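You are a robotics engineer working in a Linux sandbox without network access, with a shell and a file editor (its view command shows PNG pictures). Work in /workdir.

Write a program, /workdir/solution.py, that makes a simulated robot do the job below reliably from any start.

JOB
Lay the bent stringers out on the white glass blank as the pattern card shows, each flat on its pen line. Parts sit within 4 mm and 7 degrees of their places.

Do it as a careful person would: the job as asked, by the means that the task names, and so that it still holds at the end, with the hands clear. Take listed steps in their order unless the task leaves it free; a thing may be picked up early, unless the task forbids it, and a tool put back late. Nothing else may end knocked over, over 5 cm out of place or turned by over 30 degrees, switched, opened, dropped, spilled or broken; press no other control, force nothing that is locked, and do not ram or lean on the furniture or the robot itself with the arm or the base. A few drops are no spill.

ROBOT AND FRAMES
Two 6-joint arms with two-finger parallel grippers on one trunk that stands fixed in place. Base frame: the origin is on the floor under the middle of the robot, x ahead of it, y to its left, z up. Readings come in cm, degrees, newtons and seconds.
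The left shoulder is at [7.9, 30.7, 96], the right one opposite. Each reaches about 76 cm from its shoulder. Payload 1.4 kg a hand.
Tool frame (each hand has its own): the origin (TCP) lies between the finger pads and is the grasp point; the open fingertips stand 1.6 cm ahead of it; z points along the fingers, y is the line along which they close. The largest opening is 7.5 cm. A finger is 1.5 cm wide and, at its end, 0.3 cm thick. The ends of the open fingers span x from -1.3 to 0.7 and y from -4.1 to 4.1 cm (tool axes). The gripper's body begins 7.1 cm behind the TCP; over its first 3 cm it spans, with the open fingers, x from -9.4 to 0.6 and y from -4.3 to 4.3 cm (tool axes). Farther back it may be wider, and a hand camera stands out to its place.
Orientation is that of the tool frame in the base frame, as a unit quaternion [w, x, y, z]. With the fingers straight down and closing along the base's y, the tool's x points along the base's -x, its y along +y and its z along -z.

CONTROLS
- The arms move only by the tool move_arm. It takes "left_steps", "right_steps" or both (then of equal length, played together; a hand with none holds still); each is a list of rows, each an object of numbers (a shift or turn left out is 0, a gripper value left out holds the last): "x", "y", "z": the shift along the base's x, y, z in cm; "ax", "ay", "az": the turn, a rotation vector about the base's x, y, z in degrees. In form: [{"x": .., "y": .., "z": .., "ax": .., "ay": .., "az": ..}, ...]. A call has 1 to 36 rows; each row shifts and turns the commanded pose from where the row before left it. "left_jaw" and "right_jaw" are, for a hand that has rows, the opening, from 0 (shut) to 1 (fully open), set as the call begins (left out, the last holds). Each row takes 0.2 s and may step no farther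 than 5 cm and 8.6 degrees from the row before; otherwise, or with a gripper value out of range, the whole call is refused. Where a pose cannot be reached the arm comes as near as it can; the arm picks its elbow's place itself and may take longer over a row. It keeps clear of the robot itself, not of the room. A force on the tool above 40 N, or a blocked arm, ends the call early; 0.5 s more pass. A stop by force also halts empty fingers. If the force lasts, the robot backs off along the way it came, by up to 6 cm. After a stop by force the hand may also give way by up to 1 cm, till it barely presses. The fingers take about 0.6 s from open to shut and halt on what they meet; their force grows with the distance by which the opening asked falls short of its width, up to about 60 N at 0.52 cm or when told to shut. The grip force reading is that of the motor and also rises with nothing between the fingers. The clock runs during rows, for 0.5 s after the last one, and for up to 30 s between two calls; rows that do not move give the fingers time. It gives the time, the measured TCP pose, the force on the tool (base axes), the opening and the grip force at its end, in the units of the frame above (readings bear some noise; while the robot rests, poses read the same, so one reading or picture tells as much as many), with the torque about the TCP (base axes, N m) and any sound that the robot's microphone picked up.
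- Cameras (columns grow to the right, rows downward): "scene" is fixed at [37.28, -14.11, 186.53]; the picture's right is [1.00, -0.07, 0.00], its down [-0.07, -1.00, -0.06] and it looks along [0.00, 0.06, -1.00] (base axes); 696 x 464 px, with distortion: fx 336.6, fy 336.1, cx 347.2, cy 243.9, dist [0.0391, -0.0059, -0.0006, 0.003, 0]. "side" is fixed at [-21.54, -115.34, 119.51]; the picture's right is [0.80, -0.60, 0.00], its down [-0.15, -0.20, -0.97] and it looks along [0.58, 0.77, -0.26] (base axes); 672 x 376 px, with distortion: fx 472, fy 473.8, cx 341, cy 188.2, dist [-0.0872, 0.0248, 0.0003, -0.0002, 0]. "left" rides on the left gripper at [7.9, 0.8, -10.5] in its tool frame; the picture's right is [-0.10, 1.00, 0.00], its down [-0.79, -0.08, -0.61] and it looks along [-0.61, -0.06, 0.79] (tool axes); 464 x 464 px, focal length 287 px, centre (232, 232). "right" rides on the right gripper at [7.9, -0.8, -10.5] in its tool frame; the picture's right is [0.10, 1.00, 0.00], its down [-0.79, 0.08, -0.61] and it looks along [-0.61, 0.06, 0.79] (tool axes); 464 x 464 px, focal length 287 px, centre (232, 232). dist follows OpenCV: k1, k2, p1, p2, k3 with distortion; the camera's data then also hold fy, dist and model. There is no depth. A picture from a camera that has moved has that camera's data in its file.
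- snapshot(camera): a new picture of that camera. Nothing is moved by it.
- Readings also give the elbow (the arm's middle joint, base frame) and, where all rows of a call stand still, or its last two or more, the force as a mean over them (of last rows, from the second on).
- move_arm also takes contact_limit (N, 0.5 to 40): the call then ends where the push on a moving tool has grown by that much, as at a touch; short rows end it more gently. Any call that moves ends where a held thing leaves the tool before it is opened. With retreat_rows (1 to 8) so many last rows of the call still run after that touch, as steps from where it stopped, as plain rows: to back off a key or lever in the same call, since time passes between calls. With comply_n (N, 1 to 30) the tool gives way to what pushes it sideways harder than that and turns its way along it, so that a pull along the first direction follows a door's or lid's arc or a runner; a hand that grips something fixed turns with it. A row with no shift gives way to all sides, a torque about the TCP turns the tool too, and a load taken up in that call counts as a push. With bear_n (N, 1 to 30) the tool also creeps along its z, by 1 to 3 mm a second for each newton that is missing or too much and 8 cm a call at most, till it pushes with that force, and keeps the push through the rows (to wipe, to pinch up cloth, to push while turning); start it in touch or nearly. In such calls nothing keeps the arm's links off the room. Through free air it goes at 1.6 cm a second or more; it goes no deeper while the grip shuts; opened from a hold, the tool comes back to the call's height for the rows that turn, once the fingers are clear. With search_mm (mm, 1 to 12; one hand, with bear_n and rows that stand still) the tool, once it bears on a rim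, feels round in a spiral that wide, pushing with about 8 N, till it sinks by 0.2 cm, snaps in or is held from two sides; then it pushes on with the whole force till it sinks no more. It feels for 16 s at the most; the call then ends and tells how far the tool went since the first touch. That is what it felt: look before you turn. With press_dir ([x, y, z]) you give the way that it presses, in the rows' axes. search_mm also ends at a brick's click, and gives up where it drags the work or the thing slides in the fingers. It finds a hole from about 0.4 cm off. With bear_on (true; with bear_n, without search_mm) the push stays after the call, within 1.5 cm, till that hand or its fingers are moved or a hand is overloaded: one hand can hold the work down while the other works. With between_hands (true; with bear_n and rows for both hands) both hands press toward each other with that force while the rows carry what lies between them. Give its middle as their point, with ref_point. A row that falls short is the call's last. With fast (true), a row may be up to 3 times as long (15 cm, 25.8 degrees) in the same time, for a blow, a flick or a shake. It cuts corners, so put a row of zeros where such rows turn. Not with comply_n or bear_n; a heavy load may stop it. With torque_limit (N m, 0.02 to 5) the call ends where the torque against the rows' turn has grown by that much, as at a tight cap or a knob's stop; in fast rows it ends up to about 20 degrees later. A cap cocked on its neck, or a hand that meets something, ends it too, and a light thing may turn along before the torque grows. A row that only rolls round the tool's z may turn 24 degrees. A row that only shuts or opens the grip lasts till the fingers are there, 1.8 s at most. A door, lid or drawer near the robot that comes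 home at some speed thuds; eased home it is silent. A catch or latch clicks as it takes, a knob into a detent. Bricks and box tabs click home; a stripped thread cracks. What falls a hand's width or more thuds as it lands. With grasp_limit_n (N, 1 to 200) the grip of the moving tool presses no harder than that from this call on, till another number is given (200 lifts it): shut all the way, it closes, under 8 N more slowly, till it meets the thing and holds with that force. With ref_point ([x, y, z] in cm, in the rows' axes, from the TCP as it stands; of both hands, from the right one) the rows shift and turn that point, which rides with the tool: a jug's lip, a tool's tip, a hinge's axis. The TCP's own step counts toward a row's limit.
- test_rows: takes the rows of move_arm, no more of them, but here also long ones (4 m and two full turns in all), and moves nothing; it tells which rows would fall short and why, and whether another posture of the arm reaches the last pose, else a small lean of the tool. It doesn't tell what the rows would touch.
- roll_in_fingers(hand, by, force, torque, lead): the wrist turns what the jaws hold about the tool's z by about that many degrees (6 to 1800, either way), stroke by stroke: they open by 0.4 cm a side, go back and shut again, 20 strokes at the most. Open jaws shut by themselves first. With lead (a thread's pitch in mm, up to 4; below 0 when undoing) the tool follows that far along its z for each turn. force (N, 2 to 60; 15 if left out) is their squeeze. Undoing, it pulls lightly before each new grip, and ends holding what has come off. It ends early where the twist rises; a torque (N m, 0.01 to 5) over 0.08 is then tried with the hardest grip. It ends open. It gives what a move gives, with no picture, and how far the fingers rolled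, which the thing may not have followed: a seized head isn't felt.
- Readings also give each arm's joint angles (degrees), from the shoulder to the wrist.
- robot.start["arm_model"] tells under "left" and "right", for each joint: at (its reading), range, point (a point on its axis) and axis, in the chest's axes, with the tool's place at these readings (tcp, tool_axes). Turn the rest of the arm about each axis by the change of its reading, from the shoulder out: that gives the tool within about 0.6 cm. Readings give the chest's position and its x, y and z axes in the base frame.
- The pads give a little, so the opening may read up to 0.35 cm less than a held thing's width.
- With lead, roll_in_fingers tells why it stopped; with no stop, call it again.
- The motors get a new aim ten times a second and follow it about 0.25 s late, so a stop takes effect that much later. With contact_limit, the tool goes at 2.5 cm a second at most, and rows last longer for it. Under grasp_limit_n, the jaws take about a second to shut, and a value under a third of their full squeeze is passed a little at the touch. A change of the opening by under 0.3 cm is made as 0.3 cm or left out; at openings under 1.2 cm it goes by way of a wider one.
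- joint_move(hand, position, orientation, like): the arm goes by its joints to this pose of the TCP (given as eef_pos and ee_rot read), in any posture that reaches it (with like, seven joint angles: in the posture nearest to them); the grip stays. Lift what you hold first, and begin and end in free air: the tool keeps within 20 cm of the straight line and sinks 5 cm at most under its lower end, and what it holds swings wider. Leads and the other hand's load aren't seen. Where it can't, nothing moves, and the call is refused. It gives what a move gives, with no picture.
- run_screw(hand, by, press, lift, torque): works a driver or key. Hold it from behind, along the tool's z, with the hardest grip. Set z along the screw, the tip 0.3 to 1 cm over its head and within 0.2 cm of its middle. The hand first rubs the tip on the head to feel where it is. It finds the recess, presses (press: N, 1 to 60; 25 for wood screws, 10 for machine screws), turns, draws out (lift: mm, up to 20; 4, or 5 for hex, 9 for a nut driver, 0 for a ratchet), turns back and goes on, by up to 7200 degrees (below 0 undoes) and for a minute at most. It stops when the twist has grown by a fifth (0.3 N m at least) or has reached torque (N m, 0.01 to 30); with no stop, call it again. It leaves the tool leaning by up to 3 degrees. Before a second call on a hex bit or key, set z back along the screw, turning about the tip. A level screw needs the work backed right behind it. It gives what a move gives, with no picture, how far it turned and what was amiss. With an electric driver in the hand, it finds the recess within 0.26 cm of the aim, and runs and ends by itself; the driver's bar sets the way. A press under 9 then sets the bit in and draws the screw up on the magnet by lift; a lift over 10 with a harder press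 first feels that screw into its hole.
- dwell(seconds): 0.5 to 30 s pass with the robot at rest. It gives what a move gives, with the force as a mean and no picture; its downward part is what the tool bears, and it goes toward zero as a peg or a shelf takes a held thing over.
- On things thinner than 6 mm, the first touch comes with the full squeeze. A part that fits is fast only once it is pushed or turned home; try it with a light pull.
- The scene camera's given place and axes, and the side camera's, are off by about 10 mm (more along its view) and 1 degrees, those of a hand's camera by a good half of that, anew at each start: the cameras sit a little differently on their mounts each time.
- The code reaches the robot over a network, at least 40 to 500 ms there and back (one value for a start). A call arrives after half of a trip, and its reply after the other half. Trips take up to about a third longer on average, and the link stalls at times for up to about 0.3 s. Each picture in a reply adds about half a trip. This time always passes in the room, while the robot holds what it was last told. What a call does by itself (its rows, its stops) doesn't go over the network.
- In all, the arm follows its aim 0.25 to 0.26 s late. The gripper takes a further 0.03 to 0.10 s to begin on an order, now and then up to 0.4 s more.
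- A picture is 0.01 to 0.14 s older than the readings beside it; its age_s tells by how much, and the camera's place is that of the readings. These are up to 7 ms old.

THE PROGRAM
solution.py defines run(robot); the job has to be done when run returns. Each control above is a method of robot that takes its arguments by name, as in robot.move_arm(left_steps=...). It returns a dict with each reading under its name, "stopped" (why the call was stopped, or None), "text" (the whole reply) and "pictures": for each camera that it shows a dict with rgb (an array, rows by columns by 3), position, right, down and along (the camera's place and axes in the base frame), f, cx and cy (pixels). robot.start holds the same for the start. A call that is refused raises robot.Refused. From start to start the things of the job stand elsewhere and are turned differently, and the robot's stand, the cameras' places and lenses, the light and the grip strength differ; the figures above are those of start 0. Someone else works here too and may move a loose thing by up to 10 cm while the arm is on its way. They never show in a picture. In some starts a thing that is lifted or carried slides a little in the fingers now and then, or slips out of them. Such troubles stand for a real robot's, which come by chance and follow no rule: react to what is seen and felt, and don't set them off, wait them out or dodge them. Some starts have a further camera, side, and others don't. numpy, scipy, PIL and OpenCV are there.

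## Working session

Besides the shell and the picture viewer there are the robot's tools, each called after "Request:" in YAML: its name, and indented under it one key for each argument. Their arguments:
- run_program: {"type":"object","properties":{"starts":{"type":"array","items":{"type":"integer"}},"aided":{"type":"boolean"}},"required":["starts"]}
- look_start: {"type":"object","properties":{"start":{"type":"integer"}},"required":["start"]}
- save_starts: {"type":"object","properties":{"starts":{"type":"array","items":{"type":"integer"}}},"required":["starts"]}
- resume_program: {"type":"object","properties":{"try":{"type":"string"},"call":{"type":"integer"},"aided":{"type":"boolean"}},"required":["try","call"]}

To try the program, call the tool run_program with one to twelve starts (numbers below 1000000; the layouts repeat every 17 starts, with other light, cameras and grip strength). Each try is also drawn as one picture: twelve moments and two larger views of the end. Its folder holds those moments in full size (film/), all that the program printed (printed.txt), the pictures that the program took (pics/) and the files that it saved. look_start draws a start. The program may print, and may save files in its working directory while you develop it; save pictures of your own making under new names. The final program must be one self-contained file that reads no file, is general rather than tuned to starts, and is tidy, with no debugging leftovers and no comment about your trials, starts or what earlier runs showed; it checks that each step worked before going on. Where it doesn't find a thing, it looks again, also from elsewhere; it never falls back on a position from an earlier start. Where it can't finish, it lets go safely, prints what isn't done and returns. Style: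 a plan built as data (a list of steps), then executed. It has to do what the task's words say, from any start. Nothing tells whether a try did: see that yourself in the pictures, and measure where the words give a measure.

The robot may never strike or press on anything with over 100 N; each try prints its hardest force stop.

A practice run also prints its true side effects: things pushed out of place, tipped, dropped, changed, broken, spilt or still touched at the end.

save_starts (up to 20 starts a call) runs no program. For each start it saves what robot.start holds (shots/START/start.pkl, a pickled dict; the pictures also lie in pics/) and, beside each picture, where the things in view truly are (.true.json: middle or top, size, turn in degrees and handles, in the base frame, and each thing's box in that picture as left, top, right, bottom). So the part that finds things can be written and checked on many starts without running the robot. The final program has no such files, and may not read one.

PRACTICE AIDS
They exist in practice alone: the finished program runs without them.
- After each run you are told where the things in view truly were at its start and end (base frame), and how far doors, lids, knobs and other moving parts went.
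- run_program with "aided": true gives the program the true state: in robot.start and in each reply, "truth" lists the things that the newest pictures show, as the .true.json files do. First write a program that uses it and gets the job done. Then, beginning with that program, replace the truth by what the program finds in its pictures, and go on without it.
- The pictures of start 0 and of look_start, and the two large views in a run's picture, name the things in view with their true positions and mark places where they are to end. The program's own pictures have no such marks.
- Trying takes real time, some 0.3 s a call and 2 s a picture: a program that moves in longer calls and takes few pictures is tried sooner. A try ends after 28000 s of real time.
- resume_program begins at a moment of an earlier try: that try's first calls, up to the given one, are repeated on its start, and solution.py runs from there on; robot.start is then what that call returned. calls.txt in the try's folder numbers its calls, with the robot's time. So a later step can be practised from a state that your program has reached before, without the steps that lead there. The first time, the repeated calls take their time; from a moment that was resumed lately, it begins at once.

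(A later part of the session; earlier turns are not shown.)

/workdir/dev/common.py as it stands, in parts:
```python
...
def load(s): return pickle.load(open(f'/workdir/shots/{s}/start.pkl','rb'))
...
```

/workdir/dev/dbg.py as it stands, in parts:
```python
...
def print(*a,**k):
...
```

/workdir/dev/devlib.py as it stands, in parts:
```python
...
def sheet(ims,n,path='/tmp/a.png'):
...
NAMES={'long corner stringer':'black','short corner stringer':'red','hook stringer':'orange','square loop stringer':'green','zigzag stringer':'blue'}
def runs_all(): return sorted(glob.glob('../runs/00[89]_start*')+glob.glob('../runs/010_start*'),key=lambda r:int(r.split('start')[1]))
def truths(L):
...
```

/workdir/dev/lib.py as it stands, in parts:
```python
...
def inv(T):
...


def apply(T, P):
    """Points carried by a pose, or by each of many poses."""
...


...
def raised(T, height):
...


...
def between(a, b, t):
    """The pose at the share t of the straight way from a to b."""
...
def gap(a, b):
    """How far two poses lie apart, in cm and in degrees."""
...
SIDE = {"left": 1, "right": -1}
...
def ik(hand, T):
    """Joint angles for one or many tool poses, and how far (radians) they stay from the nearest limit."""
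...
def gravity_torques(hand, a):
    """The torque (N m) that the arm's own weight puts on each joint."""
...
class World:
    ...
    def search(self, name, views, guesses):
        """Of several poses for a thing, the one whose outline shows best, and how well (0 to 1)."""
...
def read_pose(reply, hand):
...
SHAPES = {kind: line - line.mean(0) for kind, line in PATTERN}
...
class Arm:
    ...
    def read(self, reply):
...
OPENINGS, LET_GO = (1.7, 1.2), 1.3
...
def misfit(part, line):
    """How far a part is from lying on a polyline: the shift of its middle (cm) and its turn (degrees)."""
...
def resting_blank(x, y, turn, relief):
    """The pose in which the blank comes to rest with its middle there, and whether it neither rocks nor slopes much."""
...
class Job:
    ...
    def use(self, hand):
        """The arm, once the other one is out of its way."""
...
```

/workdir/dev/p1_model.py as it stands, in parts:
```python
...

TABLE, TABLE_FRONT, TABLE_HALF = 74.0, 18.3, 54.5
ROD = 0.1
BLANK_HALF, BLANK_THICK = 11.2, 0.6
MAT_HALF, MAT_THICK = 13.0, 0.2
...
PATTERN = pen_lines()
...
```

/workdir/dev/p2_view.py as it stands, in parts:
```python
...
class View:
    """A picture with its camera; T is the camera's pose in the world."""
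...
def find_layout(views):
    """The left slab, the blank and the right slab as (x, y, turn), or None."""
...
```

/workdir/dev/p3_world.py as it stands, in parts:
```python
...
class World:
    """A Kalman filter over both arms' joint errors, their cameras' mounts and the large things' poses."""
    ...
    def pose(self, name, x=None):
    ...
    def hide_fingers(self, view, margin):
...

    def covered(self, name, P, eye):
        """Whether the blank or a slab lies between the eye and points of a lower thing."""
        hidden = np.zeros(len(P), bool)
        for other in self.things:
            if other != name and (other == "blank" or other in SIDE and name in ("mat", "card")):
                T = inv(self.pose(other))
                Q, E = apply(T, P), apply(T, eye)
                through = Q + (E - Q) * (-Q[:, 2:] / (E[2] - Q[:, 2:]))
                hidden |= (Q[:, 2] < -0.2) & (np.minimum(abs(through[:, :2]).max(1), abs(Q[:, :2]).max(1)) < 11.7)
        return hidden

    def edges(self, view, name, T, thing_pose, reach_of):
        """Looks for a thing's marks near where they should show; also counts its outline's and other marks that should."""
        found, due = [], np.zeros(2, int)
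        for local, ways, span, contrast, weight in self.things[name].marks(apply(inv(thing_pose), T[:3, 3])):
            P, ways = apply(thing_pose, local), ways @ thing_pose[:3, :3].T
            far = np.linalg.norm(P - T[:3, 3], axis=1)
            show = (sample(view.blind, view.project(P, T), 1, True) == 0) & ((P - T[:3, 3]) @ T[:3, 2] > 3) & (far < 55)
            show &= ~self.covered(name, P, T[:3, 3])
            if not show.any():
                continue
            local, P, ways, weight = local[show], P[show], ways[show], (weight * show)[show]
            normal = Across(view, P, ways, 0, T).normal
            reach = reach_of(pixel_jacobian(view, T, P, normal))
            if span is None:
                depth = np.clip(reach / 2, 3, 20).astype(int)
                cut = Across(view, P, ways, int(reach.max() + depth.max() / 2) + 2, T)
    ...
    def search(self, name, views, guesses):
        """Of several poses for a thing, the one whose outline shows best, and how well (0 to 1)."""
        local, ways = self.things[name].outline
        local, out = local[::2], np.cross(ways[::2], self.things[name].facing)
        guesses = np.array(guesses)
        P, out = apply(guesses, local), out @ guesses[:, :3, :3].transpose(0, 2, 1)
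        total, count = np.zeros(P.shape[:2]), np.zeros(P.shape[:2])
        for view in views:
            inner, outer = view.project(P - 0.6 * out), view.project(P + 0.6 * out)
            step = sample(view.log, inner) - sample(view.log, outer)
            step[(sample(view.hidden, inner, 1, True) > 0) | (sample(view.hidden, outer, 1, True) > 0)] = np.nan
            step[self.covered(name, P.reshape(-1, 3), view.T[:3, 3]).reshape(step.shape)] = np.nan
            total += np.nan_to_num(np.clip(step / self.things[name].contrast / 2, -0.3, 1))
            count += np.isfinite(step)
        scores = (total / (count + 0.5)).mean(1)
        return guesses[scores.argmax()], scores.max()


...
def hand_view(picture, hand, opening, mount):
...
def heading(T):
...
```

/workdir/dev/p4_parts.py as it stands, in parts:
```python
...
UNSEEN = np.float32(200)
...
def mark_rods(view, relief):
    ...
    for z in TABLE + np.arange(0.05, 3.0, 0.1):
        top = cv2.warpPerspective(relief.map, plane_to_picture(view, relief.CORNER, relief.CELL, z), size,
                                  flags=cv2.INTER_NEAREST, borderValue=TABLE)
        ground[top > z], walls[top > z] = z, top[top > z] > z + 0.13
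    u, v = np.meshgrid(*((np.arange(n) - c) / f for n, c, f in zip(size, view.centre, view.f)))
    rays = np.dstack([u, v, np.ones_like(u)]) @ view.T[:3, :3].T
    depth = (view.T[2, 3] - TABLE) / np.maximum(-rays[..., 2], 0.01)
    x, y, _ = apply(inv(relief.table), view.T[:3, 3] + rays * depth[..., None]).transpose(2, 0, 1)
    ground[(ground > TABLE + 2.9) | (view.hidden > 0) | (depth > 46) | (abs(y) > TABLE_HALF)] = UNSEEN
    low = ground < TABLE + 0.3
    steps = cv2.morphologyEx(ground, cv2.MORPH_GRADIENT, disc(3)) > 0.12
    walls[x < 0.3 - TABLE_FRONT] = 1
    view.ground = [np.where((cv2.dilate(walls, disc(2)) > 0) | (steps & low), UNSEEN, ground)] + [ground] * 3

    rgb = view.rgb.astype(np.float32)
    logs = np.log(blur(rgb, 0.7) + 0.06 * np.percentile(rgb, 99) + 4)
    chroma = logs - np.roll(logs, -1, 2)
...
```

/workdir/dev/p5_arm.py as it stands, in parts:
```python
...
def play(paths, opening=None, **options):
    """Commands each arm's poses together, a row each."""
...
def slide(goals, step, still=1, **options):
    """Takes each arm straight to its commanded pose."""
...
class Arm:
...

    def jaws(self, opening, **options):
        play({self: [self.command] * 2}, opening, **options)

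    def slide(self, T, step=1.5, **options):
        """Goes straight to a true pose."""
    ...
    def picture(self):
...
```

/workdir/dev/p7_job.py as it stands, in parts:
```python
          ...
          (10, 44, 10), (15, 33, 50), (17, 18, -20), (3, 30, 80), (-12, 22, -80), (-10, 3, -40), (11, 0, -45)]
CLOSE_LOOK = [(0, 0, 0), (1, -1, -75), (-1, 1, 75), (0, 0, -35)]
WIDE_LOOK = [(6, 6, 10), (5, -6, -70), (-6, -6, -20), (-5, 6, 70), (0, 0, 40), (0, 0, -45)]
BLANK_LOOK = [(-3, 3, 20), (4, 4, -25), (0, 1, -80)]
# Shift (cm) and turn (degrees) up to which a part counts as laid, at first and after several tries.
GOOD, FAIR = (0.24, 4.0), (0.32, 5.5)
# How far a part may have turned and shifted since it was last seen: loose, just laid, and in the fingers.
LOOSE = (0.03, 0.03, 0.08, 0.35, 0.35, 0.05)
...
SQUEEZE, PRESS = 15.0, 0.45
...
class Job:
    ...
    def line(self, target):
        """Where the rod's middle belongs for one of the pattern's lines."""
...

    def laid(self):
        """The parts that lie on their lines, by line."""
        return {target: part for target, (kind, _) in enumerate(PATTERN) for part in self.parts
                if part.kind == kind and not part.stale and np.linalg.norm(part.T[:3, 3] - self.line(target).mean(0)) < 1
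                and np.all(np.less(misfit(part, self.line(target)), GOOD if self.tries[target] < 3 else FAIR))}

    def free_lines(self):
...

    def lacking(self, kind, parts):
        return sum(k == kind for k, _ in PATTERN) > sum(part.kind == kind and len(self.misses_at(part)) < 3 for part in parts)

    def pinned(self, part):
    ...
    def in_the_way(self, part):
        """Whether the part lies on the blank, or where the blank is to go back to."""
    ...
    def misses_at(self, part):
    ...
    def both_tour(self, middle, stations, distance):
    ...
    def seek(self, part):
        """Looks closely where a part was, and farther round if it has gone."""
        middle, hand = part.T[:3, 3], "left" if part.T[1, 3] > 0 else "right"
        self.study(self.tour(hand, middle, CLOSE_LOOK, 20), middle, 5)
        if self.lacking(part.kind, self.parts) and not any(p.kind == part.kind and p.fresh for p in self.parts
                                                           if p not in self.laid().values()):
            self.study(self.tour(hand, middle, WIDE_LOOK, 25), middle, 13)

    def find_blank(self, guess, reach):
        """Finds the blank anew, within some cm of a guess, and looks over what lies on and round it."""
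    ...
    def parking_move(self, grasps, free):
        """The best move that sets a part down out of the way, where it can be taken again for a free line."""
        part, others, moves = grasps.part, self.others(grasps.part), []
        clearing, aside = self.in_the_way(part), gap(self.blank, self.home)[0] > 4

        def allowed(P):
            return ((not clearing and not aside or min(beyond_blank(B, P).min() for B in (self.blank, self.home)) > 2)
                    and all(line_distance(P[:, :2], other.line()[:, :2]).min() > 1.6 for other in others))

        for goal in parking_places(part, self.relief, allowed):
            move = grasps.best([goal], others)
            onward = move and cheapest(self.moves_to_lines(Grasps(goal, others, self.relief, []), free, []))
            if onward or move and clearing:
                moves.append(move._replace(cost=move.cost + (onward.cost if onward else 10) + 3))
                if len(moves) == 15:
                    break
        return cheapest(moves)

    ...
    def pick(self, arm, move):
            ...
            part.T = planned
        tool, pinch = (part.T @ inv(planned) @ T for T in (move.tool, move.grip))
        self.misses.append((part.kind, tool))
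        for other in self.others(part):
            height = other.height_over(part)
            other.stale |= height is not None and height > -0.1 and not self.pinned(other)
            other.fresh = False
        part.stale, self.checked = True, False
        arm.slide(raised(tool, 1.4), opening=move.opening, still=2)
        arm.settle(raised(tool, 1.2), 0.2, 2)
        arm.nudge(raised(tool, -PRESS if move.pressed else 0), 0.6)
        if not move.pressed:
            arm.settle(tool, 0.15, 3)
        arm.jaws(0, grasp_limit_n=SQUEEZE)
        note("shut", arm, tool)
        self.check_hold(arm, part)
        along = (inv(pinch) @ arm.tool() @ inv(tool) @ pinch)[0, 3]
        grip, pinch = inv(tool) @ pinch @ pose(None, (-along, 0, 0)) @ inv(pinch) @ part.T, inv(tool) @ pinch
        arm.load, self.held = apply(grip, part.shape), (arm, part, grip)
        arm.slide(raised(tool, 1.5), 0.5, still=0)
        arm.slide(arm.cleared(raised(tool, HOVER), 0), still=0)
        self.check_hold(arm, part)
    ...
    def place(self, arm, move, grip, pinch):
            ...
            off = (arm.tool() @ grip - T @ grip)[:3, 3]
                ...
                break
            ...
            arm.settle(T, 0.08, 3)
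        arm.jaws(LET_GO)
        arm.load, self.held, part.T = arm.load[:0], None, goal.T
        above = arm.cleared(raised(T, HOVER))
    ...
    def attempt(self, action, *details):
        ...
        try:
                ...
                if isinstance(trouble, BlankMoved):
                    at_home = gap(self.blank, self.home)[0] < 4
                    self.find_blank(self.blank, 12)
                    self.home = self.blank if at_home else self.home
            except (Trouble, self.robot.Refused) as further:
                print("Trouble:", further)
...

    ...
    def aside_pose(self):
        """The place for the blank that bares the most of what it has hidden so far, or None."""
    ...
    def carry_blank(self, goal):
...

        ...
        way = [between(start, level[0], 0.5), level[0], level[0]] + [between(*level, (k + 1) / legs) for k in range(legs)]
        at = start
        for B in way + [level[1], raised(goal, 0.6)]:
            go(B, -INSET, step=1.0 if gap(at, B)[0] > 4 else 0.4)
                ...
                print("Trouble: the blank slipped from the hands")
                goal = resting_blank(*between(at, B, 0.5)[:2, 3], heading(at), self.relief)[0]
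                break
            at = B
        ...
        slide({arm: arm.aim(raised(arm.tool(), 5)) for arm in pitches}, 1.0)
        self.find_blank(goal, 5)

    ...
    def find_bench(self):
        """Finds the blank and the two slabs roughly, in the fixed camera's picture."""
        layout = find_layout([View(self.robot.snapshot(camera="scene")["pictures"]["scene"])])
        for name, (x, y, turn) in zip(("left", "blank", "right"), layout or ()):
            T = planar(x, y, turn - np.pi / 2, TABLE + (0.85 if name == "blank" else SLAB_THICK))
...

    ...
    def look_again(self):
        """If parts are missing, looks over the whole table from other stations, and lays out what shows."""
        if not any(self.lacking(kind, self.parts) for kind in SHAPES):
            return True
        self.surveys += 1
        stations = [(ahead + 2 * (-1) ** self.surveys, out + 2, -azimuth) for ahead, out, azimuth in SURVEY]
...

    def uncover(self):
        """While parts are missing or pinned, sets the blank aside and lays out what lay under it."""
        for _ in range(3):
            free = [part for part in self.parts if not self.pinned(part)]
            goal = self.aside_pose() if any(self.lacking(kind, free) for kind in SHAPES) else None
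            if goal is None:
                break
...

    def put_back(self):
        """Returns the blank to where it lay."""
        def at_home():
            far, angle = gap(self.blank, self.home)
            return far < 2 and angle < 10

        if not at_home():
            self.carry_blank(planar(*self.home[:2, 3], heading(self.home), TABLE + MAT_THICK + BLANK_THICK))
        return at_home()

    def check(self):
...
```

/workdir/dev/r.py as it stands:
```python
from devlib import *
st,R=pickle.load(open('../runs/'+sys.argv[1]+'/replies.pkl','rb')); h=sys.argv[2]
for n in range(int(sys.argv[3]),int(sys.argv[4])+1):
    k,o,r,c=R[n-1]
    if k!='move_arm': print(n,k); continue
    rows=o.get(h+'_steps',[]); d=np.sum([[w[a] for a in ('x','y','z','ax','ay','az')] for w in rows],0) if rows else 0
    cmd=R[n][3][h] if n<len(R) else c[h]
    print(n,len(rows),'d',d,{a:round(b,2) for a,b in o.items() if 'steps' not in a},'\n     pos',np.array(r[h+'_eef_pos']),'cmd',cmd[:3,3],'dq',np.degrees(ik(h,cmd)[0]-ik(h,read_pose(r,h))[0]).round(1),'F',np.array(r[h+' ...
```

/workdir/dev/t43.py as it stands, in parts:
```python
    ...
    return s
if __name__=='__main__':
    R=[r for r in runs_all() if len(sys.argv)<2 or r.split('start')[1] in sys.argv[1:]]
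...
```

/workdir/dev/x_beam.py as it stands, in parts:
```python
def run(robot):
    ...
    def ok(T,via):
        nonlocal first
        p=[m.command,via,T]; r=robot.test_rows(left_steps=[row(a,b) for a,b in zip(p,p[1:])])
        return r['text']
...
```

```bash
cd /workdir/dev && cat p0_kin.py | sed -n 60,170p; python3 v.py 018_start9 30 61 66
```

```text
def raised(T, height):
    return shifted(T, np.multiply.outer(height, (0, 0, 1.0)))


def twist(x):
    """The pose for a rotation vector and a shift."""
    return pose(rot(x[:3]), x[3:6])


def poses_of(R, p):
    T = np.tile(np.eye(4), (len(R), 1, 1))
    T[:, :3, :3], T[:, :3, 3] = R, p
    return T


def between(a, b, t):
    """The pose at the share t of the straight way from a to b."""
    return pose(rot(t * rotvec(b[:3, :3] @ a[:3, :3].T)) @ a[:3, :3], (1 - t) * a[:3, 3] + t * b[:3, 3])


def gap(a, b):
    """How far two poses lie apart, in cm and in degrees."""
    return np.linalg.norm(a[:3, 3] - b[:3, 3]), math.degrees(np.linalg.norm(rotvec(b[:3, :3] @ a[:3, :3].T)))


def adjoint(T):
    """Carries a small turn and shift from the frame T to the world's origin."""
    R = T[:3, :3]
    return np.block([[R, np.zeros((3, 3))], [np.cross(T[:3, 3], R.T).T, R]])


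def unit(v):
    return np.asarray(v, float) / (np.linalg.norm(v) + 1e-12)


def units(V):
    return V / (np.linalg.norm(V, axis=-1, keepdims=True) + 1e-12)


def wrap(a):
    return (a + np.pi) % (2 * np.pi) - np.pi


# -------------------------------------------------------------- kinematics

DOWN = np.diag([-1.0, 1.0, -1.0])
SIDE = {"left": 1, "right": -1}
UPPER, FORE, FORE_UP, WRIST, HAND, CRANK = 26.4, 24.5, 6.0, 7.4, 16.63, 4.4
LIMITS = {hand: np.radians([yaw, (-88, 118), (-88, 85), (-178, -2), (-88, 88), (-118, 118)])
          for hand, yaw in (("left", (-173, 148)), ("right", (-148, 173)))}


def links(hand, a):
    """Points on the six joint axes, the axes, and the tool's pose."""
    p0 = np.array([6.0, 30.0 * SIDE[hand], 96.0])
    R0 = rz(a[0])
    p1 = p0 + 2.0 * R0[:, 0]
    p2 = p1 + UPPER * (R0 @ ry(a[1]))[:, 2]
    p3 = p2 + R0 @ ry(a[1] + a[2]) @ (FORE, 0, FORE_UP)
    R3 = R0 @ ry(a[1] + a[2] + a[3])
    p4 = p3 - WRIST * R3[:, 2]
    R5 = R3 @ rx(a[4]) @ rz(a[5])
    tool = pose(R5 @ DOWN, p4 + R5 @ (-CRANK, 0, -HAND))
    return (np.array([p0, p1, p2, p3, p4, p4]),
            np.array([R0[:, 2], R0[:, 1], R0[:, 1], R0[:, 1], R3[:, 0], R5[:, 2]]), tool)


def fk(hand, a):
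    return links(hand, a)[2]


def ik(hand, T):
    """Joint angles for one or many tool poses, and how far (radians) they stay from the nearest limit."""
    R5 = T[..., :3, :3] @ DOWN
    x, y, z = (T[..., :3, 3] + R5 @ (CRANK, 0, HAND) - (6.0, 30.0 * SIDE[hand], 96.0)).T
    yaw = np.arctan2(y, x)
    across = np.cos(yaw) * R5[..., 1, :].T - np.sin(yaw) * R5[..., 0, :].T
    side, roll = -np.arcsin(np.clip(across[2], -1, 1)), np.arctan2(across[0], across[1])
    pitch = np.arctan2(np.cos(yaw) * R5[..., 0, 2] + np.sin(yaw) * R5[..., 1, 2], R5[..., 2, 2])
    r, z = np.hypot(x, y) - 2.0 + WRIST * np.sin(pitch), z + WRIST * np.cos(pitch)
    fore = math.hypot(FORE, FORE_UP)
    beyond = np.hypot(r, z) - (UPPER + fore - 0.001)
    d = np.maximum(np.hypot(r, z) - np.maximum(beyond, 0), 3.0)
    shoulder = np.arctan2(r, z) - np.arccos((UPPER ** 2 + d * d - fore ** 2) / (2 * UPPER * d))
    slope = np.arctan2(z - UPPER * np.cos(shoulder), r - UPPER * np.sin(shoulder))
    elbow = math.atan2(FORE_UP, FORE) - slope - shoulder
    a = np.array([yaw, shoulder, elbow, pitch - shoulder - elbow, side, roll]).T
    low, high = LIMITS[hand].T
    return a, np.minimum(np.minimum(a - low, high - a).min(-1), -0.08 * beyond)


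def gravity_torques(hand, a):
    """The torque (N m) that the arm's own weight puts on each joint."""
    points, axes, tool = links(hand, a)
    places = np.array([(points[1] + points[2]) / 2, (points[2] + points[3]) / 2, (points[3] + points[4]) / 2,
                       apply(tool, (-CRANK, 0, -15)), apply(tool, (-3.5, 0, -9))])
    arms = places[None] - points[:, None]
    turning = arms[..., 0] * axes[:, 1:2] - arms[..., 1] * axes[:, 0:1]
    return np.triu(turning * (1.47, 0.98, 0.47, 0.4, 0.7), -1).sum(1) * 0.0981


ZEROED = {hand: np.radians([-2.4 * s, 28.2, 3.6, -33.3, -5 * s, -3.3 * s]) for hand, s in SIDE.items()}
ZEROED_LOAD = {hand: gravity_torques(hand, a) for hand, a in ZEROED.items()}


def added_load(hand, a):
    """The joints' load beyond that of the posture in which the arm reads its tool's place truly."""
    return gravity_torques(hand, a) - ZEROED_LOAD[hand]
```

View /tmp/a.png

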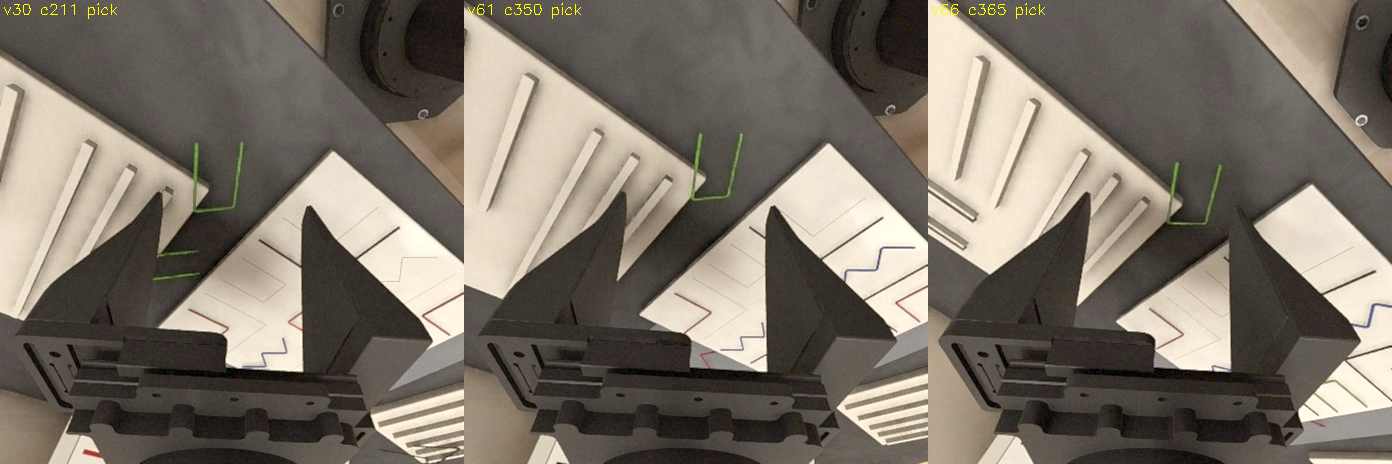

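```bash
cd /workdir/dev && cat > t44.py <<'E'
from devlib import *
import matplotlib; matplotlib.use('Agg'); import matplotlib.pyplot as plt
E
python3 t44.py 2>&1 | tail -1
cat > t44.py <<'E'
from devlib import *
def data(run):
    st,R=pickle.load(open('../runs/'+run+'/replies.pkl','rb')); out={h:[] for h in SIDE}
    prev={h:ik(h,read_pose(st,h))[0] for h in SIDE}
    for n,(k,o,r,c) in enumerate(R[:-1]):
        if k!='move_arm': continue
        for h in SIDE:
            q=ik(h,read_pose(r,h))[0]
            if h+'_steps' in o and not r['stopped']:
                c0,c1=ik(h,c[h])[0],ik(h,R[n+1][3][h])[0]
                out[h].append(np.r_[n+1,len(o[h+'_steps']),len(o)>2 and 'left_steps' in o and 'right_steps' in o,r[h+'_contact_force'][2],r[h+'_eef_pos'][2],np.degrees(np.r_[prev[h],q,c0,c1]),gravity_torques(h,q)])
            prev[h]=q
    return {h:np.array(v) for h,v in out.items()}
if __name__=='__main__':
    ims=[]
    for run in sys.argv[1:]:
        for h,D in data(run).items():
            ok=(D[:,1]<=7)&(D[:,2]==0)&(D[:,4]>77.2); D=D[ok]
            for j in range(6):
                im=np.full((220,220,3),255,np.uint8); im[110]=200; im[:,110]=200
                mv=D[:,11+j]-D[:,5+j]; dq=D[:,23+j]-D[:,11+j]
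                for a,b in zip(mv,dq):
                    cv2.circle(im,(int(110+np.sign(a)*min(105,50*abs(a)**0.5)),int(110-np.clip(b*80,-108,108))),1,(0,0,200),-1)
                cv2.putText(im,f"{run[4:]} {h[0]} j{j}",(3,14),0,0.45,(0,0,0),1); im[0]=0; im[:,0]=0; ims.append(im)
    sheet(ims,6)
E
python3 t44.py 018_start3 018_start9
```

```text
ModuleNotFoundError: No module named 'matplotlib'
```

View /tmp/a.png

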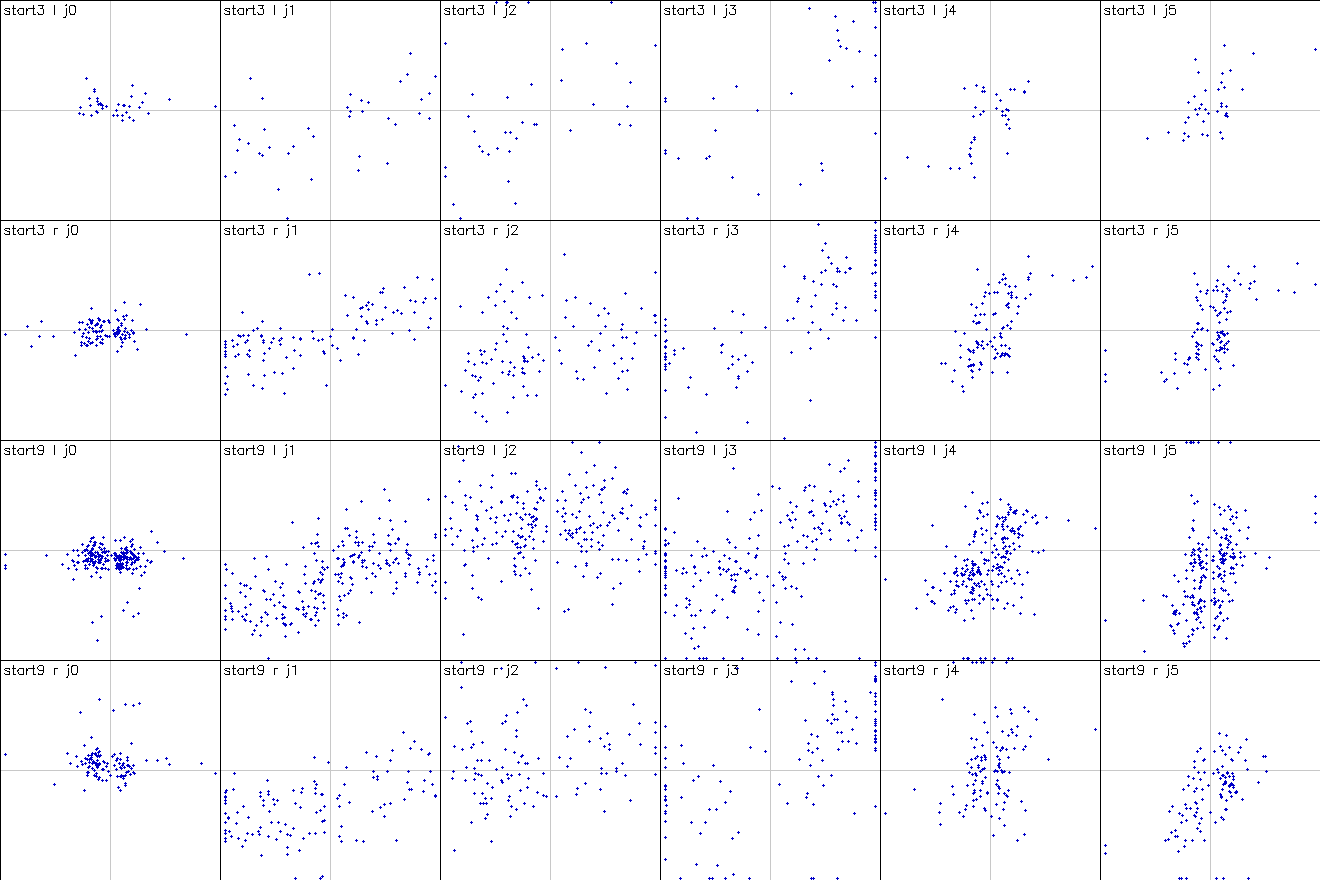

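```bash
cd /workdir/dev && cat > s.py <<'E'
import re,sys,glob,numpy as np
np.set_printoptions(precision=2,suppress=True,linewidth=170)
rows=[]
for f in [g for a in sys.argv[1:] for g in glob.glob(f'../runs/{a}*/debug.txt')]:
    last=None;nh=0
    for l in open(f):
        if 'PICK' in l: nh=0; kind=l.split()[3]
        if 'hover' in l:
            v=[np.array(x.split(),float) for x in re.findall(r'\[([^\]]*)\]',l)[1:5]]; last=v; nh+=1
        m=re.search(r'laid v\d+ share \S+ \[([^\]]*)\]',l)
        if m: rows.append([np.hypot(*last[0][:2]),last[0][2],np.degrees(np.arccos(min(1,abs(last[2][2])))),np.hypot(*last[3][:2]),nh,*map(float,m.group(1).split())])
R=np.array(rows); print(len(R),'hovers',np.bincount(R[:,4].astype(int)),'err pct',np.percentile(R[:,5],[50,75,90,97]))
for name,k,e in (('xy',0,[0,.06,.1,.14,1]),('z',1,[-1,-.15,-.05,.05,.15,1]),('tilt',2,[0,3,10,20,90]),('Fxy',3,[0,2,4,7,50])):
    print(name,[f"<{b}: n{((R[:,k]>=a)&(R[:,k]<b)).sum()} {R[(R[:,k]>=a)&(R[:,k]<b),5].mean():.2f}" for a,b in zip(e,e[1:]) if ((R[:,k]>=a)&(R[:,k]<b)).any()])
E
python3 s.py 017 018
```

```text
69 hovers [ 0  0 38 15  9  7] err pct [0.11 0.15 0.24 0.33]
xy ['<0.06: n20 0.11', '<0.1: n23 0.11', '<0.14: n22 0.14', '<1: n4 0.21']
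z ['<-0.15: n7 0.18', '<-0.05: n22 0.11', '<0.05: n27 0.10', '<0.15: n12 0.17', '<1: n1 0.11']
tilt ['<3: n42 0.11', '<10: n7 0.12', '<20: n13 0.17', '<90: n7 0.13']
Fxy ['<2: n16 0.11', '<4: n22 0.16', '<7: n24 0.10', '<50: n7 0.14']
```

```bash
cd /workdir/dev && cat p2_view.py; sed -n 1,58p p0_kin.py
```

```text
# ---------------------------------------------------------------- pictures


class View:
    """A picture with its camera; T is the camera's pose in the world."""

    def __init__(self, picture):
        self.rgb = np.ascontiguousarray(picture["rgb"])
        axes = np.array([picture["right"], picture["down"], picture["along"]], float).T
        u, _, v = np.linalg.svd(axes)
        self.T = pose(u @ v, picture["position"])
        self.f = np.array([picture["f"], picture.get("fy", picture["f"])])
        self.centre = np.array([picture["cx"], picture["cy"]]) - 0.5
        self.dist = picture.get("dist")
        grey = self.rgb.astype(np.float32).mean(2)
        self.log = np.log(cv2.GaussianBlur(grey, (0, 0), 0.6) + 8)
        self.hidden = np.zeros(grey.shape, np.uint8)

    def project(self, P, T=None):
        T = self.T if T is None else T
        Q = (np.asarray(P) - T[:3, 3]) @ T[:3, :3]
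        xy = Q[..., :2] / np.maximum(Q[..., 2:], 0.5)
        if self.dist is not None:
            k1, k2, p1, p2, k3 = self.dist
            x, y = np.clip(xy[..., 0], -1.6, 1.6), np.clip(xy[..., 1], -1.6, 1.6)
            r = x * x + y * y
            g = 1 + r * (k1 + r * (k2 + r * k3))
            xy = np.stack([x * g + 2 * p1 * x * y + p2 * (r + 2 * x * x),
                           y * g + p1 * (r + 2 * y * y) + 2 * p2 * x * y], -1)
        return xy * self.f + self.centre

    def draw(self, mask, line, width):
        """Marks where a polyline shows."""
        if ((line - self.T[:3, 3]) @ self.T[:3, 2]).min() > 3:
            cv2.polylines(mask, [np.round(self.project(line)).astype(np.int32)], False, 1, max(width, 2))


def sample(image, uv, outside=np.nan, nearest=False):
    """The image's values at pixel places of any shape (..., 2)."""
    places = uv.reshape(-1, 2).astype(np.float32)
    count = len(places)
    places = np.vstack([places, np.zeros((-count % 1024 + 1024, 2), np.float32)]).reshape(-1, 1024, 2)
    values = cv2.remap(image, places, None, cv2.INTER_NEAREST if nearest else cv2.INTER_LINEAR,
                       borderMode=cv2.BORDER_CONSTANT, borderValue=(float(outside),) * 4)
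    return values.reshape((-1,) + image.shape[2:])[:count].reshape(uv.shape[:-1] + image.shape[2:])


def find_squares(views, middle=(42.0, -8.0), reach=72.0, count=8):
    """Bright squares of the blank's size on a dark ground: (score, x, y, turn), best first."""
    scale, half = 3, 11.1
    g = np.arange(-reach, reach, 1 / scale)
    grid = np.stack(np.meshgrid(g, g, indexing="ij"), -1)
    h, n = round(half * scale), round(2 * half * scale) - 4
    found = []
    for turn in np.radians(np.arange(-45, 45, 2.5)):
        P = grid @ rz(turn)[:2, :2].T + middle
        P = np.dstack([P, np.full(P.shape[:2], TABLE + 0.9)])
        steps = np.zeros((4,) + P.shape[:2], np.float32)
        for view in views:
            uv = view.project(P)
            top = sample(view.log, uv)
            top[sample(view.hidden, uv, 1, True) > 0] = np.nan
            for k, (axis, s) in enumerate(((0, 1), (0, -1), (1, 1), (1, -1))):
                step = np.roll(top, 2 * s, axis) - np.roll(top, -2 * s, axis)
                steps[k] = np.fmax(steps[k], np.clip((step - 0.2) / 0.5, 0, 1))
        score = sum(np.roll(cv2.blur(steps[k], (n, 1) if axis == 0 else (1, n)), -s * h, axis)
                    for k, (axis, s) in enumerate(((0, 1), (0, -1), (1, 1), (1, -1)))) / 4
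        score = cv2.blur(score, (3, 3))
        peaks = np.argwhere((score >= cv2.dilate(score, np.ones((21, 21), np.uint8))) & (score > 0.3))
        found += [(float(score[i, j]), P[i, j, 0], P[i, j, 1], turn) for i, j in peaks]
    best = []
    for square in sorted(found, reverse=True):
        if len(best) < count and all(math.dist(square[1:3], b[1:3]) > 17 for b in best):
            best.append(square)
    return best


def find_layout(views):
    """The left slab, the blank and the right slab as (x, y, turn), or None."""
    best = None
    for trio in itertools.combinations(sorted(find_squares(views), key=lambda s: -s[2]), 3):
        if all(19 < a[2] - b[2] < 46 and abs(a[1] - b[1]) < 20 for a, b in zip(trio, trio[1:])):
            score = sum(s[0] for s in trio)
            if best is None or score > best[0]:
                best = score, [s[1:] for s in trio]
    return best[1] if best and best[0] > 1.6 else None


class Across:
    """Cuts through a picture, square to given 3D lines, in steps of half a pixel."""

    def __init__(self, view, P, ways, reach, T=None, spread=2):
        self.view = view
        self.uv = view.project(P, T)
        along = units(view.project(P + 0.05 * ways, T) - self.uv)
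        self.normal = np.c_[-along[:, 1], along[:, 0]]
        self.offsets = np.arange(-2 * reach, 2 * reach + 1) / 2
        self.line = self.uv[:, None] + self.normal[:, None] * self.offsets[:, None]
        self.places = self.line[:, :, None] + along[:, None, None] * np.arange(-spread, spread + 1)[:, None]

    def sums(self, image, blind):
        """Running sums of the image and of its blind pixels along each cut."""
        values = sample(image, self.places, 0).mean(2)
        unseen = sample(blind, self.line, 1, True) > 0
        return [np.cumsum(np.pad(v, ((0, 0), (1, 0))), 1, dtype=np.float32) for v in (values, unseen)]

    def window(self, sums, first, last):
        """The mean from first to last (in steps, for each cut) round every place; nan where blind."""
        k = np.arange(len(self.offsets))
        low, high = k + np.reshape(first, (-1, 1)), k + np.reshape(last, (-1, 1)) + 1
        outside = (low < 0) | (high > len(k))
        rows = np.arange(len(self.uv))[:, None]
        total, unseen = (s[rows, np.clip(high, 0, len(k))] - s[rows, np.clip(low, 0, len(k))] for s in sums)
        return np.where(outside | (unseen > 0), np.nan, total / (high - low))

    def band(self, sums, width):
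        """How far a band of that width (pixels) stands out above both its sides, and above their mean."""
        h = np.clip(np.round(width - 0.5), 1, 24).astype(int)
        middle = self.window(sums, -h, h)
        left, right = self.window(sums, -h - 5, -h - 3), self.window(sums, h + 3, h + 5)
        return middle - np.maximum(left, right), middle - (left + right) / 2

    def peaks(self, response, allowed, reach):
        """For each cut the offset and height of the best peak within reach; height 0 where there is none."""
        r = np.nan_to_num(response, nan=np.inf)
        peak = np.zeros(r.shape, bool)
        peak[:, 1:-1] = (r[:, 1:-1] >= r[:, :-2]) & (r[:, 1:-1] > r[:, 2:]) & np.isfinite(r[:, 1:-1])
        near = np.abs(self.offsets) / np.reshape(reach, (-1, 1))
        merit = np.where(peak & allowed & (near <= 1), response * (1 - 0.4 * near), 0)
        rows, j = np.arange(len(r)), np.clip(merit.argmax(1), 1, r.shape[1] - 2)
        a, b, c = (np.where(merit[rows, j] > 0, response[rows, j + d], 0) for d in (-1, 0, 1))
        return self.offsets[j] + 0.25 * (a - c) / np.minimum(a - 2 * b + c, -1e-9), b


def pixel_jacobian(view, T, P, normal):
    """How far points move along their picture normals for a small turn and shift about the world's origin."""
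    Q = (P - T[:3, 3]) @ T[:3, :3]
    n = normal * view.f / Q[:, 2:]
    g = np.c_[n, -(n * Q[:, :2]).sum(1) / Q[:, 2]] @ T[:3, :3].T
    return np.c_[np.cross(P, g), g]
import itertools
import math
from collections import namedtuple
import numpy as np
import cv2
from scipy.optimize import linear_sum_assignment, linprog
from scipy.spatial import cKDTree
from scipy.spatial.transform import Rotation

# ---------------------------------------------------------------- geometry


def rot(v):
    return cv2.Rodrigues(np.asarray(v, float))[0]


def rotvec(R):
    return Rotation.from_matrix(R).as_rotvec()


def rx(a):
    c, s = math.cos(a), math.sin(a)
    return np.array([[1, 0, 0], [0, c, -s], [0, s, c]])


def ry(a):
    c, s = math.cos(a), math.sin(a)
    return np.array([[c, 0, s], [0, 1, 0], [-s, 0, c]])


def rz(a):
    c, s = math.cos(a), math.sin(a)
    return np.array([[c, -s, 0], [s, c, 0], [0, 0, 1]])


def pose(R=None, p=(0, 0, 0)):
    T = np.eye(4)
    if R is not None:
        T[:3, :3] = R
    T[:3, 3] = p
    return T


def inv(T):
    return np.linalg.inv(T)


def apply(T, P):
    """Points carried by a pose, or by each of many poses."""
    shift = T[:3, 3] if T.ndim == 2 else T[:, None, :3, 3]
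    return np.asarray(P, float) @ T[..., :3, :3].swapaxes(-1, -2) + shift


def shifted(T, d):
    T = T.copy()
    T[..., :3, 3] += d
    return T
```

```bash
cd /workdir/dev && cp p7_job.py bak/p7_job_v2.py && python3 - <<'E'
def sub(f,*pairs):
    s=open(f).read()
    for a,b in zip(pairs[::2],pairs[1::2]):
        assert s.count(a)==1,(f,a,s.count(a))
        s=s.replace(a,b)
    open(f,'w').write(s)
open('sub.py','w').write('''def sub(f,*pairs):
    s=open(f).read()
    for a,b in zip(pairs[::2],pairs[1::2]):
        assert s.count(a)==1,(f,a,s.count(a))
        s=s.replace(a,b)
    open(f,'w').write(s)
''')
sub('p1_model.py',"TABLE, TABLE_FRONT, TABLE_HALF = 74.0, 18.3, 54.5","TABLE, TABLE_FRONT, TABLE_BACK, TABLE_HALF = 74.0, 18.3, 26.0, 54.5")
sub('p4_parts.py',"(depth > 46) | (abs(y) > TABLE_HALF)] = UNSEEN","(depth > 46) | (x > TABLE_BACK) | (abs(y) > TABLE_HALF)] = UNSEEN")
sub('p3_world.py','''    def covered(self, name, P, eye):
        """Whether the blank or a slab lies between the eye and points of a lower thing."""
        hidden = np.zeros(len(P), bool)
        for other in self.things:
            if other != name and (other == "blank" or other in SIDE and name in ("mat", "card")):
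                T = inv(self.pose(other))
                Q, E = apply(T, P), apply(T, eye)
                through = Q + (E - Q) * (-Q[:, 2:] / (E[2] - Q[:, 2:]))
                hidden |= (Q[:, 2] < -0.2) & (np.minimum(abs(through[:, :2]).max(1), abs(Q[:, :2]).max(1)) < 11.7)
        return hidden
''','''    def covered(self, name, P, eye, outline):
        """Whether the blank or a slab hides points of another thing, or is the white ground of its white outline."""
        hidden = np.zeros(len(P), bool)
        for other in {"blank", *SIDE} - {name}:
            T = inv(self.pose(other))
            Q, E = apply(T, P), apply(T, eye)
            through = abs(Q + (E - Q) * (-Q[:, 2:] / (E[2] - Q[:, 2:])))[:, :2].max(1)
            hidden |= (Q[:, 2] < -0.2) & (np.minimum(through, abs(Q[:, :2]).max(1)) < 11.7)
            hidden |= outline & (Q[:, 2] > 0.6) & (through < 11.7)
        return hidden
''',"show &= ~self.covered(name, P, T[:3, 3])","show &= ~self.covered(name, P, T[:3, 3], span is None)",
"step[self.covered(name, P.reshape(-1, 3), view.T[:3, 3]).reshape(step.shape)] = np.nan","step[self.covered(name, P.reshape(-1, 3), view.T[:3, 3], True).reshape(step.shape)] = np.nan")
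E
grep -n "covered" p*.py
```

```text
p3_world.py:128:    def covered(self, name, P, eye, outline):
p3_world.py:146:            show &= ~self.covered(name, P, T[:3, 3], span is None)
p3_world.py:305:            step[self.covered(name, P.reshape(-1, 3), view.T[:3, 3], True).reshape(step.shape)] = np.nan
```

```bash
cd /workdir/dev && python3 - <<'E'
from sub import sub
sub('p3_world.py',"view.T[:3, 3], True).reshape(step.shape)] = np.nan","view.T[:3, 3]).reshape(step.shape)] = np.nan","def covered(self, name, P, eye, outline):","def covered(self, name, P, eye, outline=False):")
sub('p5_arm.py','''    def jaws(self, opening, **options):
        play({self: [self.command] * 2}, opening, **options)
''','''    def jaws(self, opening, squeeze=200.0):
        play({self: [self.command] * 2}, opening, grasp_limit_n=squeeze)
''')
sub('p7_job.py',
'''# Shift (cm) and turn (degrees) up to which a part counts as laid, at first and after several tries.
GOOD, FAIR = (0.24, 4.0), (0.32, 5.5)
''','''# Shift (cm) and turn (degrees) up to which a part counts as laid: at first, after several tries, and with the blank aside.
GOOD, FAIR, ROUGH = (0.24, 4.0), (0.32, 5.5), (0.7, 9.0)
''',
'''        return {target: part for target, (kind, _) in enumerate(PATTERN) for part in self.parts
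                if part.kind == kind and not part.stale and np.linalg.norm(part.T[:3, 3] - self.line(target).mean(0)) < 1
                and np.all(np.less(misfit(part, self.line(target)), GOOD if self.tries[target] < 3 else FAIR))}
''','''        limits = [ROUGH if self.aside() else GOOD if tries < 3 else FAIR for tries in self.tries]
        return {target: part for target, (kind, _) in enumerate(PATTERN) for part in self.parts
                if part.kind == kind and not part.stale and np.linalg.norm(part.T[:3, 3] - self.line(target).mean(0)) < 1.2
                and np.all(np.less(misfit(part, self.line(target)), limits[target]))}
''',
'''    def laid(self):
''','''    def aside(self):
        far, angle = gap(self.blank, self.home)
        return far > 2.5 or angle > 12

    def laid(self):
''',
"clearing, aside = self.in_the_way(part), gap(self.blank, self.home)[0] > 4","clearing, aside = self.in_the_way(part), self.aside()",
'''                    at_home = gap(self.blank, self.home)[0] < 4
                    self.find_blank(self.blank, 12)
                    self.home = self.blank if at_home else self.home
''','''                    aside = self.aside()
                    self.find_blank(self.blank, 12)
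                    self.home = self.home if aside else self.blank
''',
'''        def at_home():
            far, angle = gap(self.blank, self.home)
            return far < 2 and angle < 10

        if not at_home():
''','''        if self.aside():
''',"        return at_home()\n","        return not self.aside()\n",
"        arm.slide(raised(tool, 1.4), opening=move.opening, still=2)\n","        arm.jaws(move.opening)\n        arm.slide(raised(tool, 1.4))\n",
"arm.jaws(0, grasp_limit_n=SQUEEZE)","arm.jaws(0, SQUEEZE)",
"        arm.jaws(LET_GO)\n        arm.load,","        arm.jaws(LET_GO, SQUEEZE)\n        arm.load,",
"                arm.jaws(LET_GO)\n","                arm.jaws(LET_GO, SQUEEZE)\n",
"        at = start\n","        at, doubt = start, 2\n",
"                goal = resting_blank(*between(at, B, 0.5)[:2, 3], heading(at), self.relief)[0]\n","                goal, doubt = resting_blank(*between(at, B, 0.5)[:2, 3], heading(at), self.relief)[0], 7\n",
"self.find_blank(goal, 5)","self.find_blank(goal, doubt)",
'''        """Finds the blank and the two slabs roughly, in the fixed camera's picture."""
        layout = find_layout([View(self.robot.snapshot(camera="scene")["pictures"]["scene"])])
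''','''        """Finds the blank and the two slabs roughly, in the fixed camera's picture or else in the hands'."""
        layout = find_layout([View(self.robot.snapshot(camera="scene")["pictures"]["scene"])])
        if layout is None:
            views = self.both_tour(IN_FRONT, OVERVIEW, 32)
            for view in views:
                self.world.hide_fingers(view, 22)
            layout = find_layout(views)
''',
"CLOSE_LOOK =","IN_FRONT = np.array([42.0, -8.0])\nOVERVIEW = [(ahead, out, turn) for out in (4, 22, 40) for ahead, turn in ((-6, 0), (4, -45))]\nCLOSE_LOOK =",
'''        """If parts are missing, looks over the whole table from other stations, and lays out what shows."""
        if not any(self.lacking(kind, self.parts) for kind in SHAPES):
            return True
''','''        """If lines are free, and not for want of pinned parts, looks over the table anew and lays out what shows."""
        if not self.free_lines() or len(self.unseen) and any(map(self.pinned, self.parts)):
            return True
''',
'''        """While parts are missing or pinned, sets the blank aside and lays out what lay under it."""
        for _ in range(3):
            free = [part for part in self.parts if not self.pinned(part)]
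            goal = self.aside_pose() if any(self.lacking(kind, free) for kind in SHAPES) else None
''','''        """While lines are bare, sets the blank aside and lays out what lay under it."""
        for _ in range(3):
            goal = self.aside_pose() if len(self.laid(ROUGH)) < len(PATTERN) else None
''',
"    def laid(self):\n","    def laid(self, limit=None):\n",
"limits = [ROUGH if self.aside() else","limits = [limit or (ROUGH if self.aside() else","FAIR for tries in self.tries]","FAIR) for tries in self.tries]",
"    def lacking(self, kind, parts):\n        return sum(k == kind for k, _ in PATTERN) > sum(part.kind == kind and len(self.misses_at(part)) < 3 for part in parts)",
"    def lacking(self, kind):\n        known = [part for part in self.parts if part.kind == kind and len(self.misses_at(part)) < 3]\n        return len(known) < sum(k == kind for k, _ in PATTERN)",
"self.lacking(part.kind, self.parts)","self.lacking(part.kind)",
)
sub('p2_view.py',"middle=(42.0, -8.0)","middle=IN_FRONT")
sub('p7_job.py',"IN_FRONT = np.array([42.0, -8.0])\n","")
sub('p1_model.py',"ROD = 0.1\n","IN_FRONT = np.array([42.0, -8.0])\nROD = 0.1\n")
E
./build.sh dbg.py
cat > t45.py <<'E'
from devlib import *
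from multiprocessing import Pool
def job(run):
    cv2.setNumThreads(1)
    L=pickle.load(open(run+'/log.pkl','rb'))
    mounts={h:inv(read_pose(L['start'],h))@View(L['start']['pictures'][h]).T for h in SIDE}
    W=World(mounts); V=[hand_view(e['pic'],e['h'],e['w'],mounts[e['h']]) for e in L['views']][::2]
    for v in V: W.hide_fingers(v,22)
    t=time.time(); lay=find_layout(V); t=time.time()-t
    return f"{run[8:]} {len(V)} t={t:.0f} "+(str((np.array(lay)-np.array(L['layout'])).round(1).tolist()) if lay else 'None')
if __name__=='__main__':
    with Pool(2) as p:
        for s in p.imap(job,runs_all()): print(s,flush=True)
E
export OMP_NUM_THREADS=1 OPENBLAS_NUM_THREADS=1; python3 t45.py
```

```text
009_start0 15 t=6 [[-1.4, 1.2, 0.0], [-0.9, 1.9, 0.0], [1.1, 1.3, -0.0]]
009_start1 15 t=6 [[-2.5, 2.6, 0.0], [-3.2, 2.4, 0.0], [-3.9, 1.8, -0.0]]
009_start2 15 t=6 [[-0.4, 2.1, 0.0], [0.8, 1.9, 0.0], [0.3, -0.1, 0.0]]
009_start3 15 t=6 [[1.7, 0.2, 0.0], [1.7, -0.7, 0.0], [0.5, -2.0, 0.0]]
009_start4 15 t=7 [[1.1, 3.0, 0.0], [0.7, 1.6, 0.0], [1.6, 0.5, 0.1]]
009_start5 15 t=6 [[-0.6, -2.6, 0.0], [-0.9, -1.9, 0.0], [2.2, -1.2, 0.1]]
009_start6 15 t=7 [[-0.2, 1.4, 0.0], [0.3, -0.3, 0.0], [-0.3, -0.3, 0.0]]
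009_start7 15 t=5 [[0.5, -2.8, 0.0], [1.0, -2.7, 0.0], [1.4, -1.8, -0.0]]
008_start8 15 t=6 [[-0.1, -0.7, 0.0], [-1.0, -0.9, 0.0], [-1.1, -2.3, -0.0]]
010_start9 15 t=7 [[0.1, 0.3, 0.0], [-2.2, -0.8, 0.1], [-2.1, 0.2, 0.0]]
010_start10 15 t=6 [[0.9, 0.7, 0.0], [2.0, 0.7, 0.0], [1.4, 1.3, 0.0]]
010_start11 15 t=6 [[-0.1, -2.0, 0.0], [-0.1, -1.3, 0.0], [0.8, -1.3, 0.0]]
010_start12 15 t=6 [[4.0, -0.5, -0.0], [3.0, -0.5, 0.0], [2.7, -0.1, 0.0]]
008_start13 15 t=6 [[-1.9, -3.1, 0.0], [-2.0, -2.3, 0.0], [-1.6, -3.4, 0.0]]
010_start14 15 t=6 [[-2.0, 1.0, 0.0], [-2.0, 2.0, 0.0], [-1.0, 1.5, 0.0]]
010_start15 15 t=7 [[3.4, 0.8, -0.0], [0.3, -0.4, -0.0], [1.0, 0.6, 0.0]]
010_start16 15 t=6 [[-2.9, -1.1, 0.0], [-3.2, -1.6, -0.0], [-4.0, -0.3, -0.0]]
```

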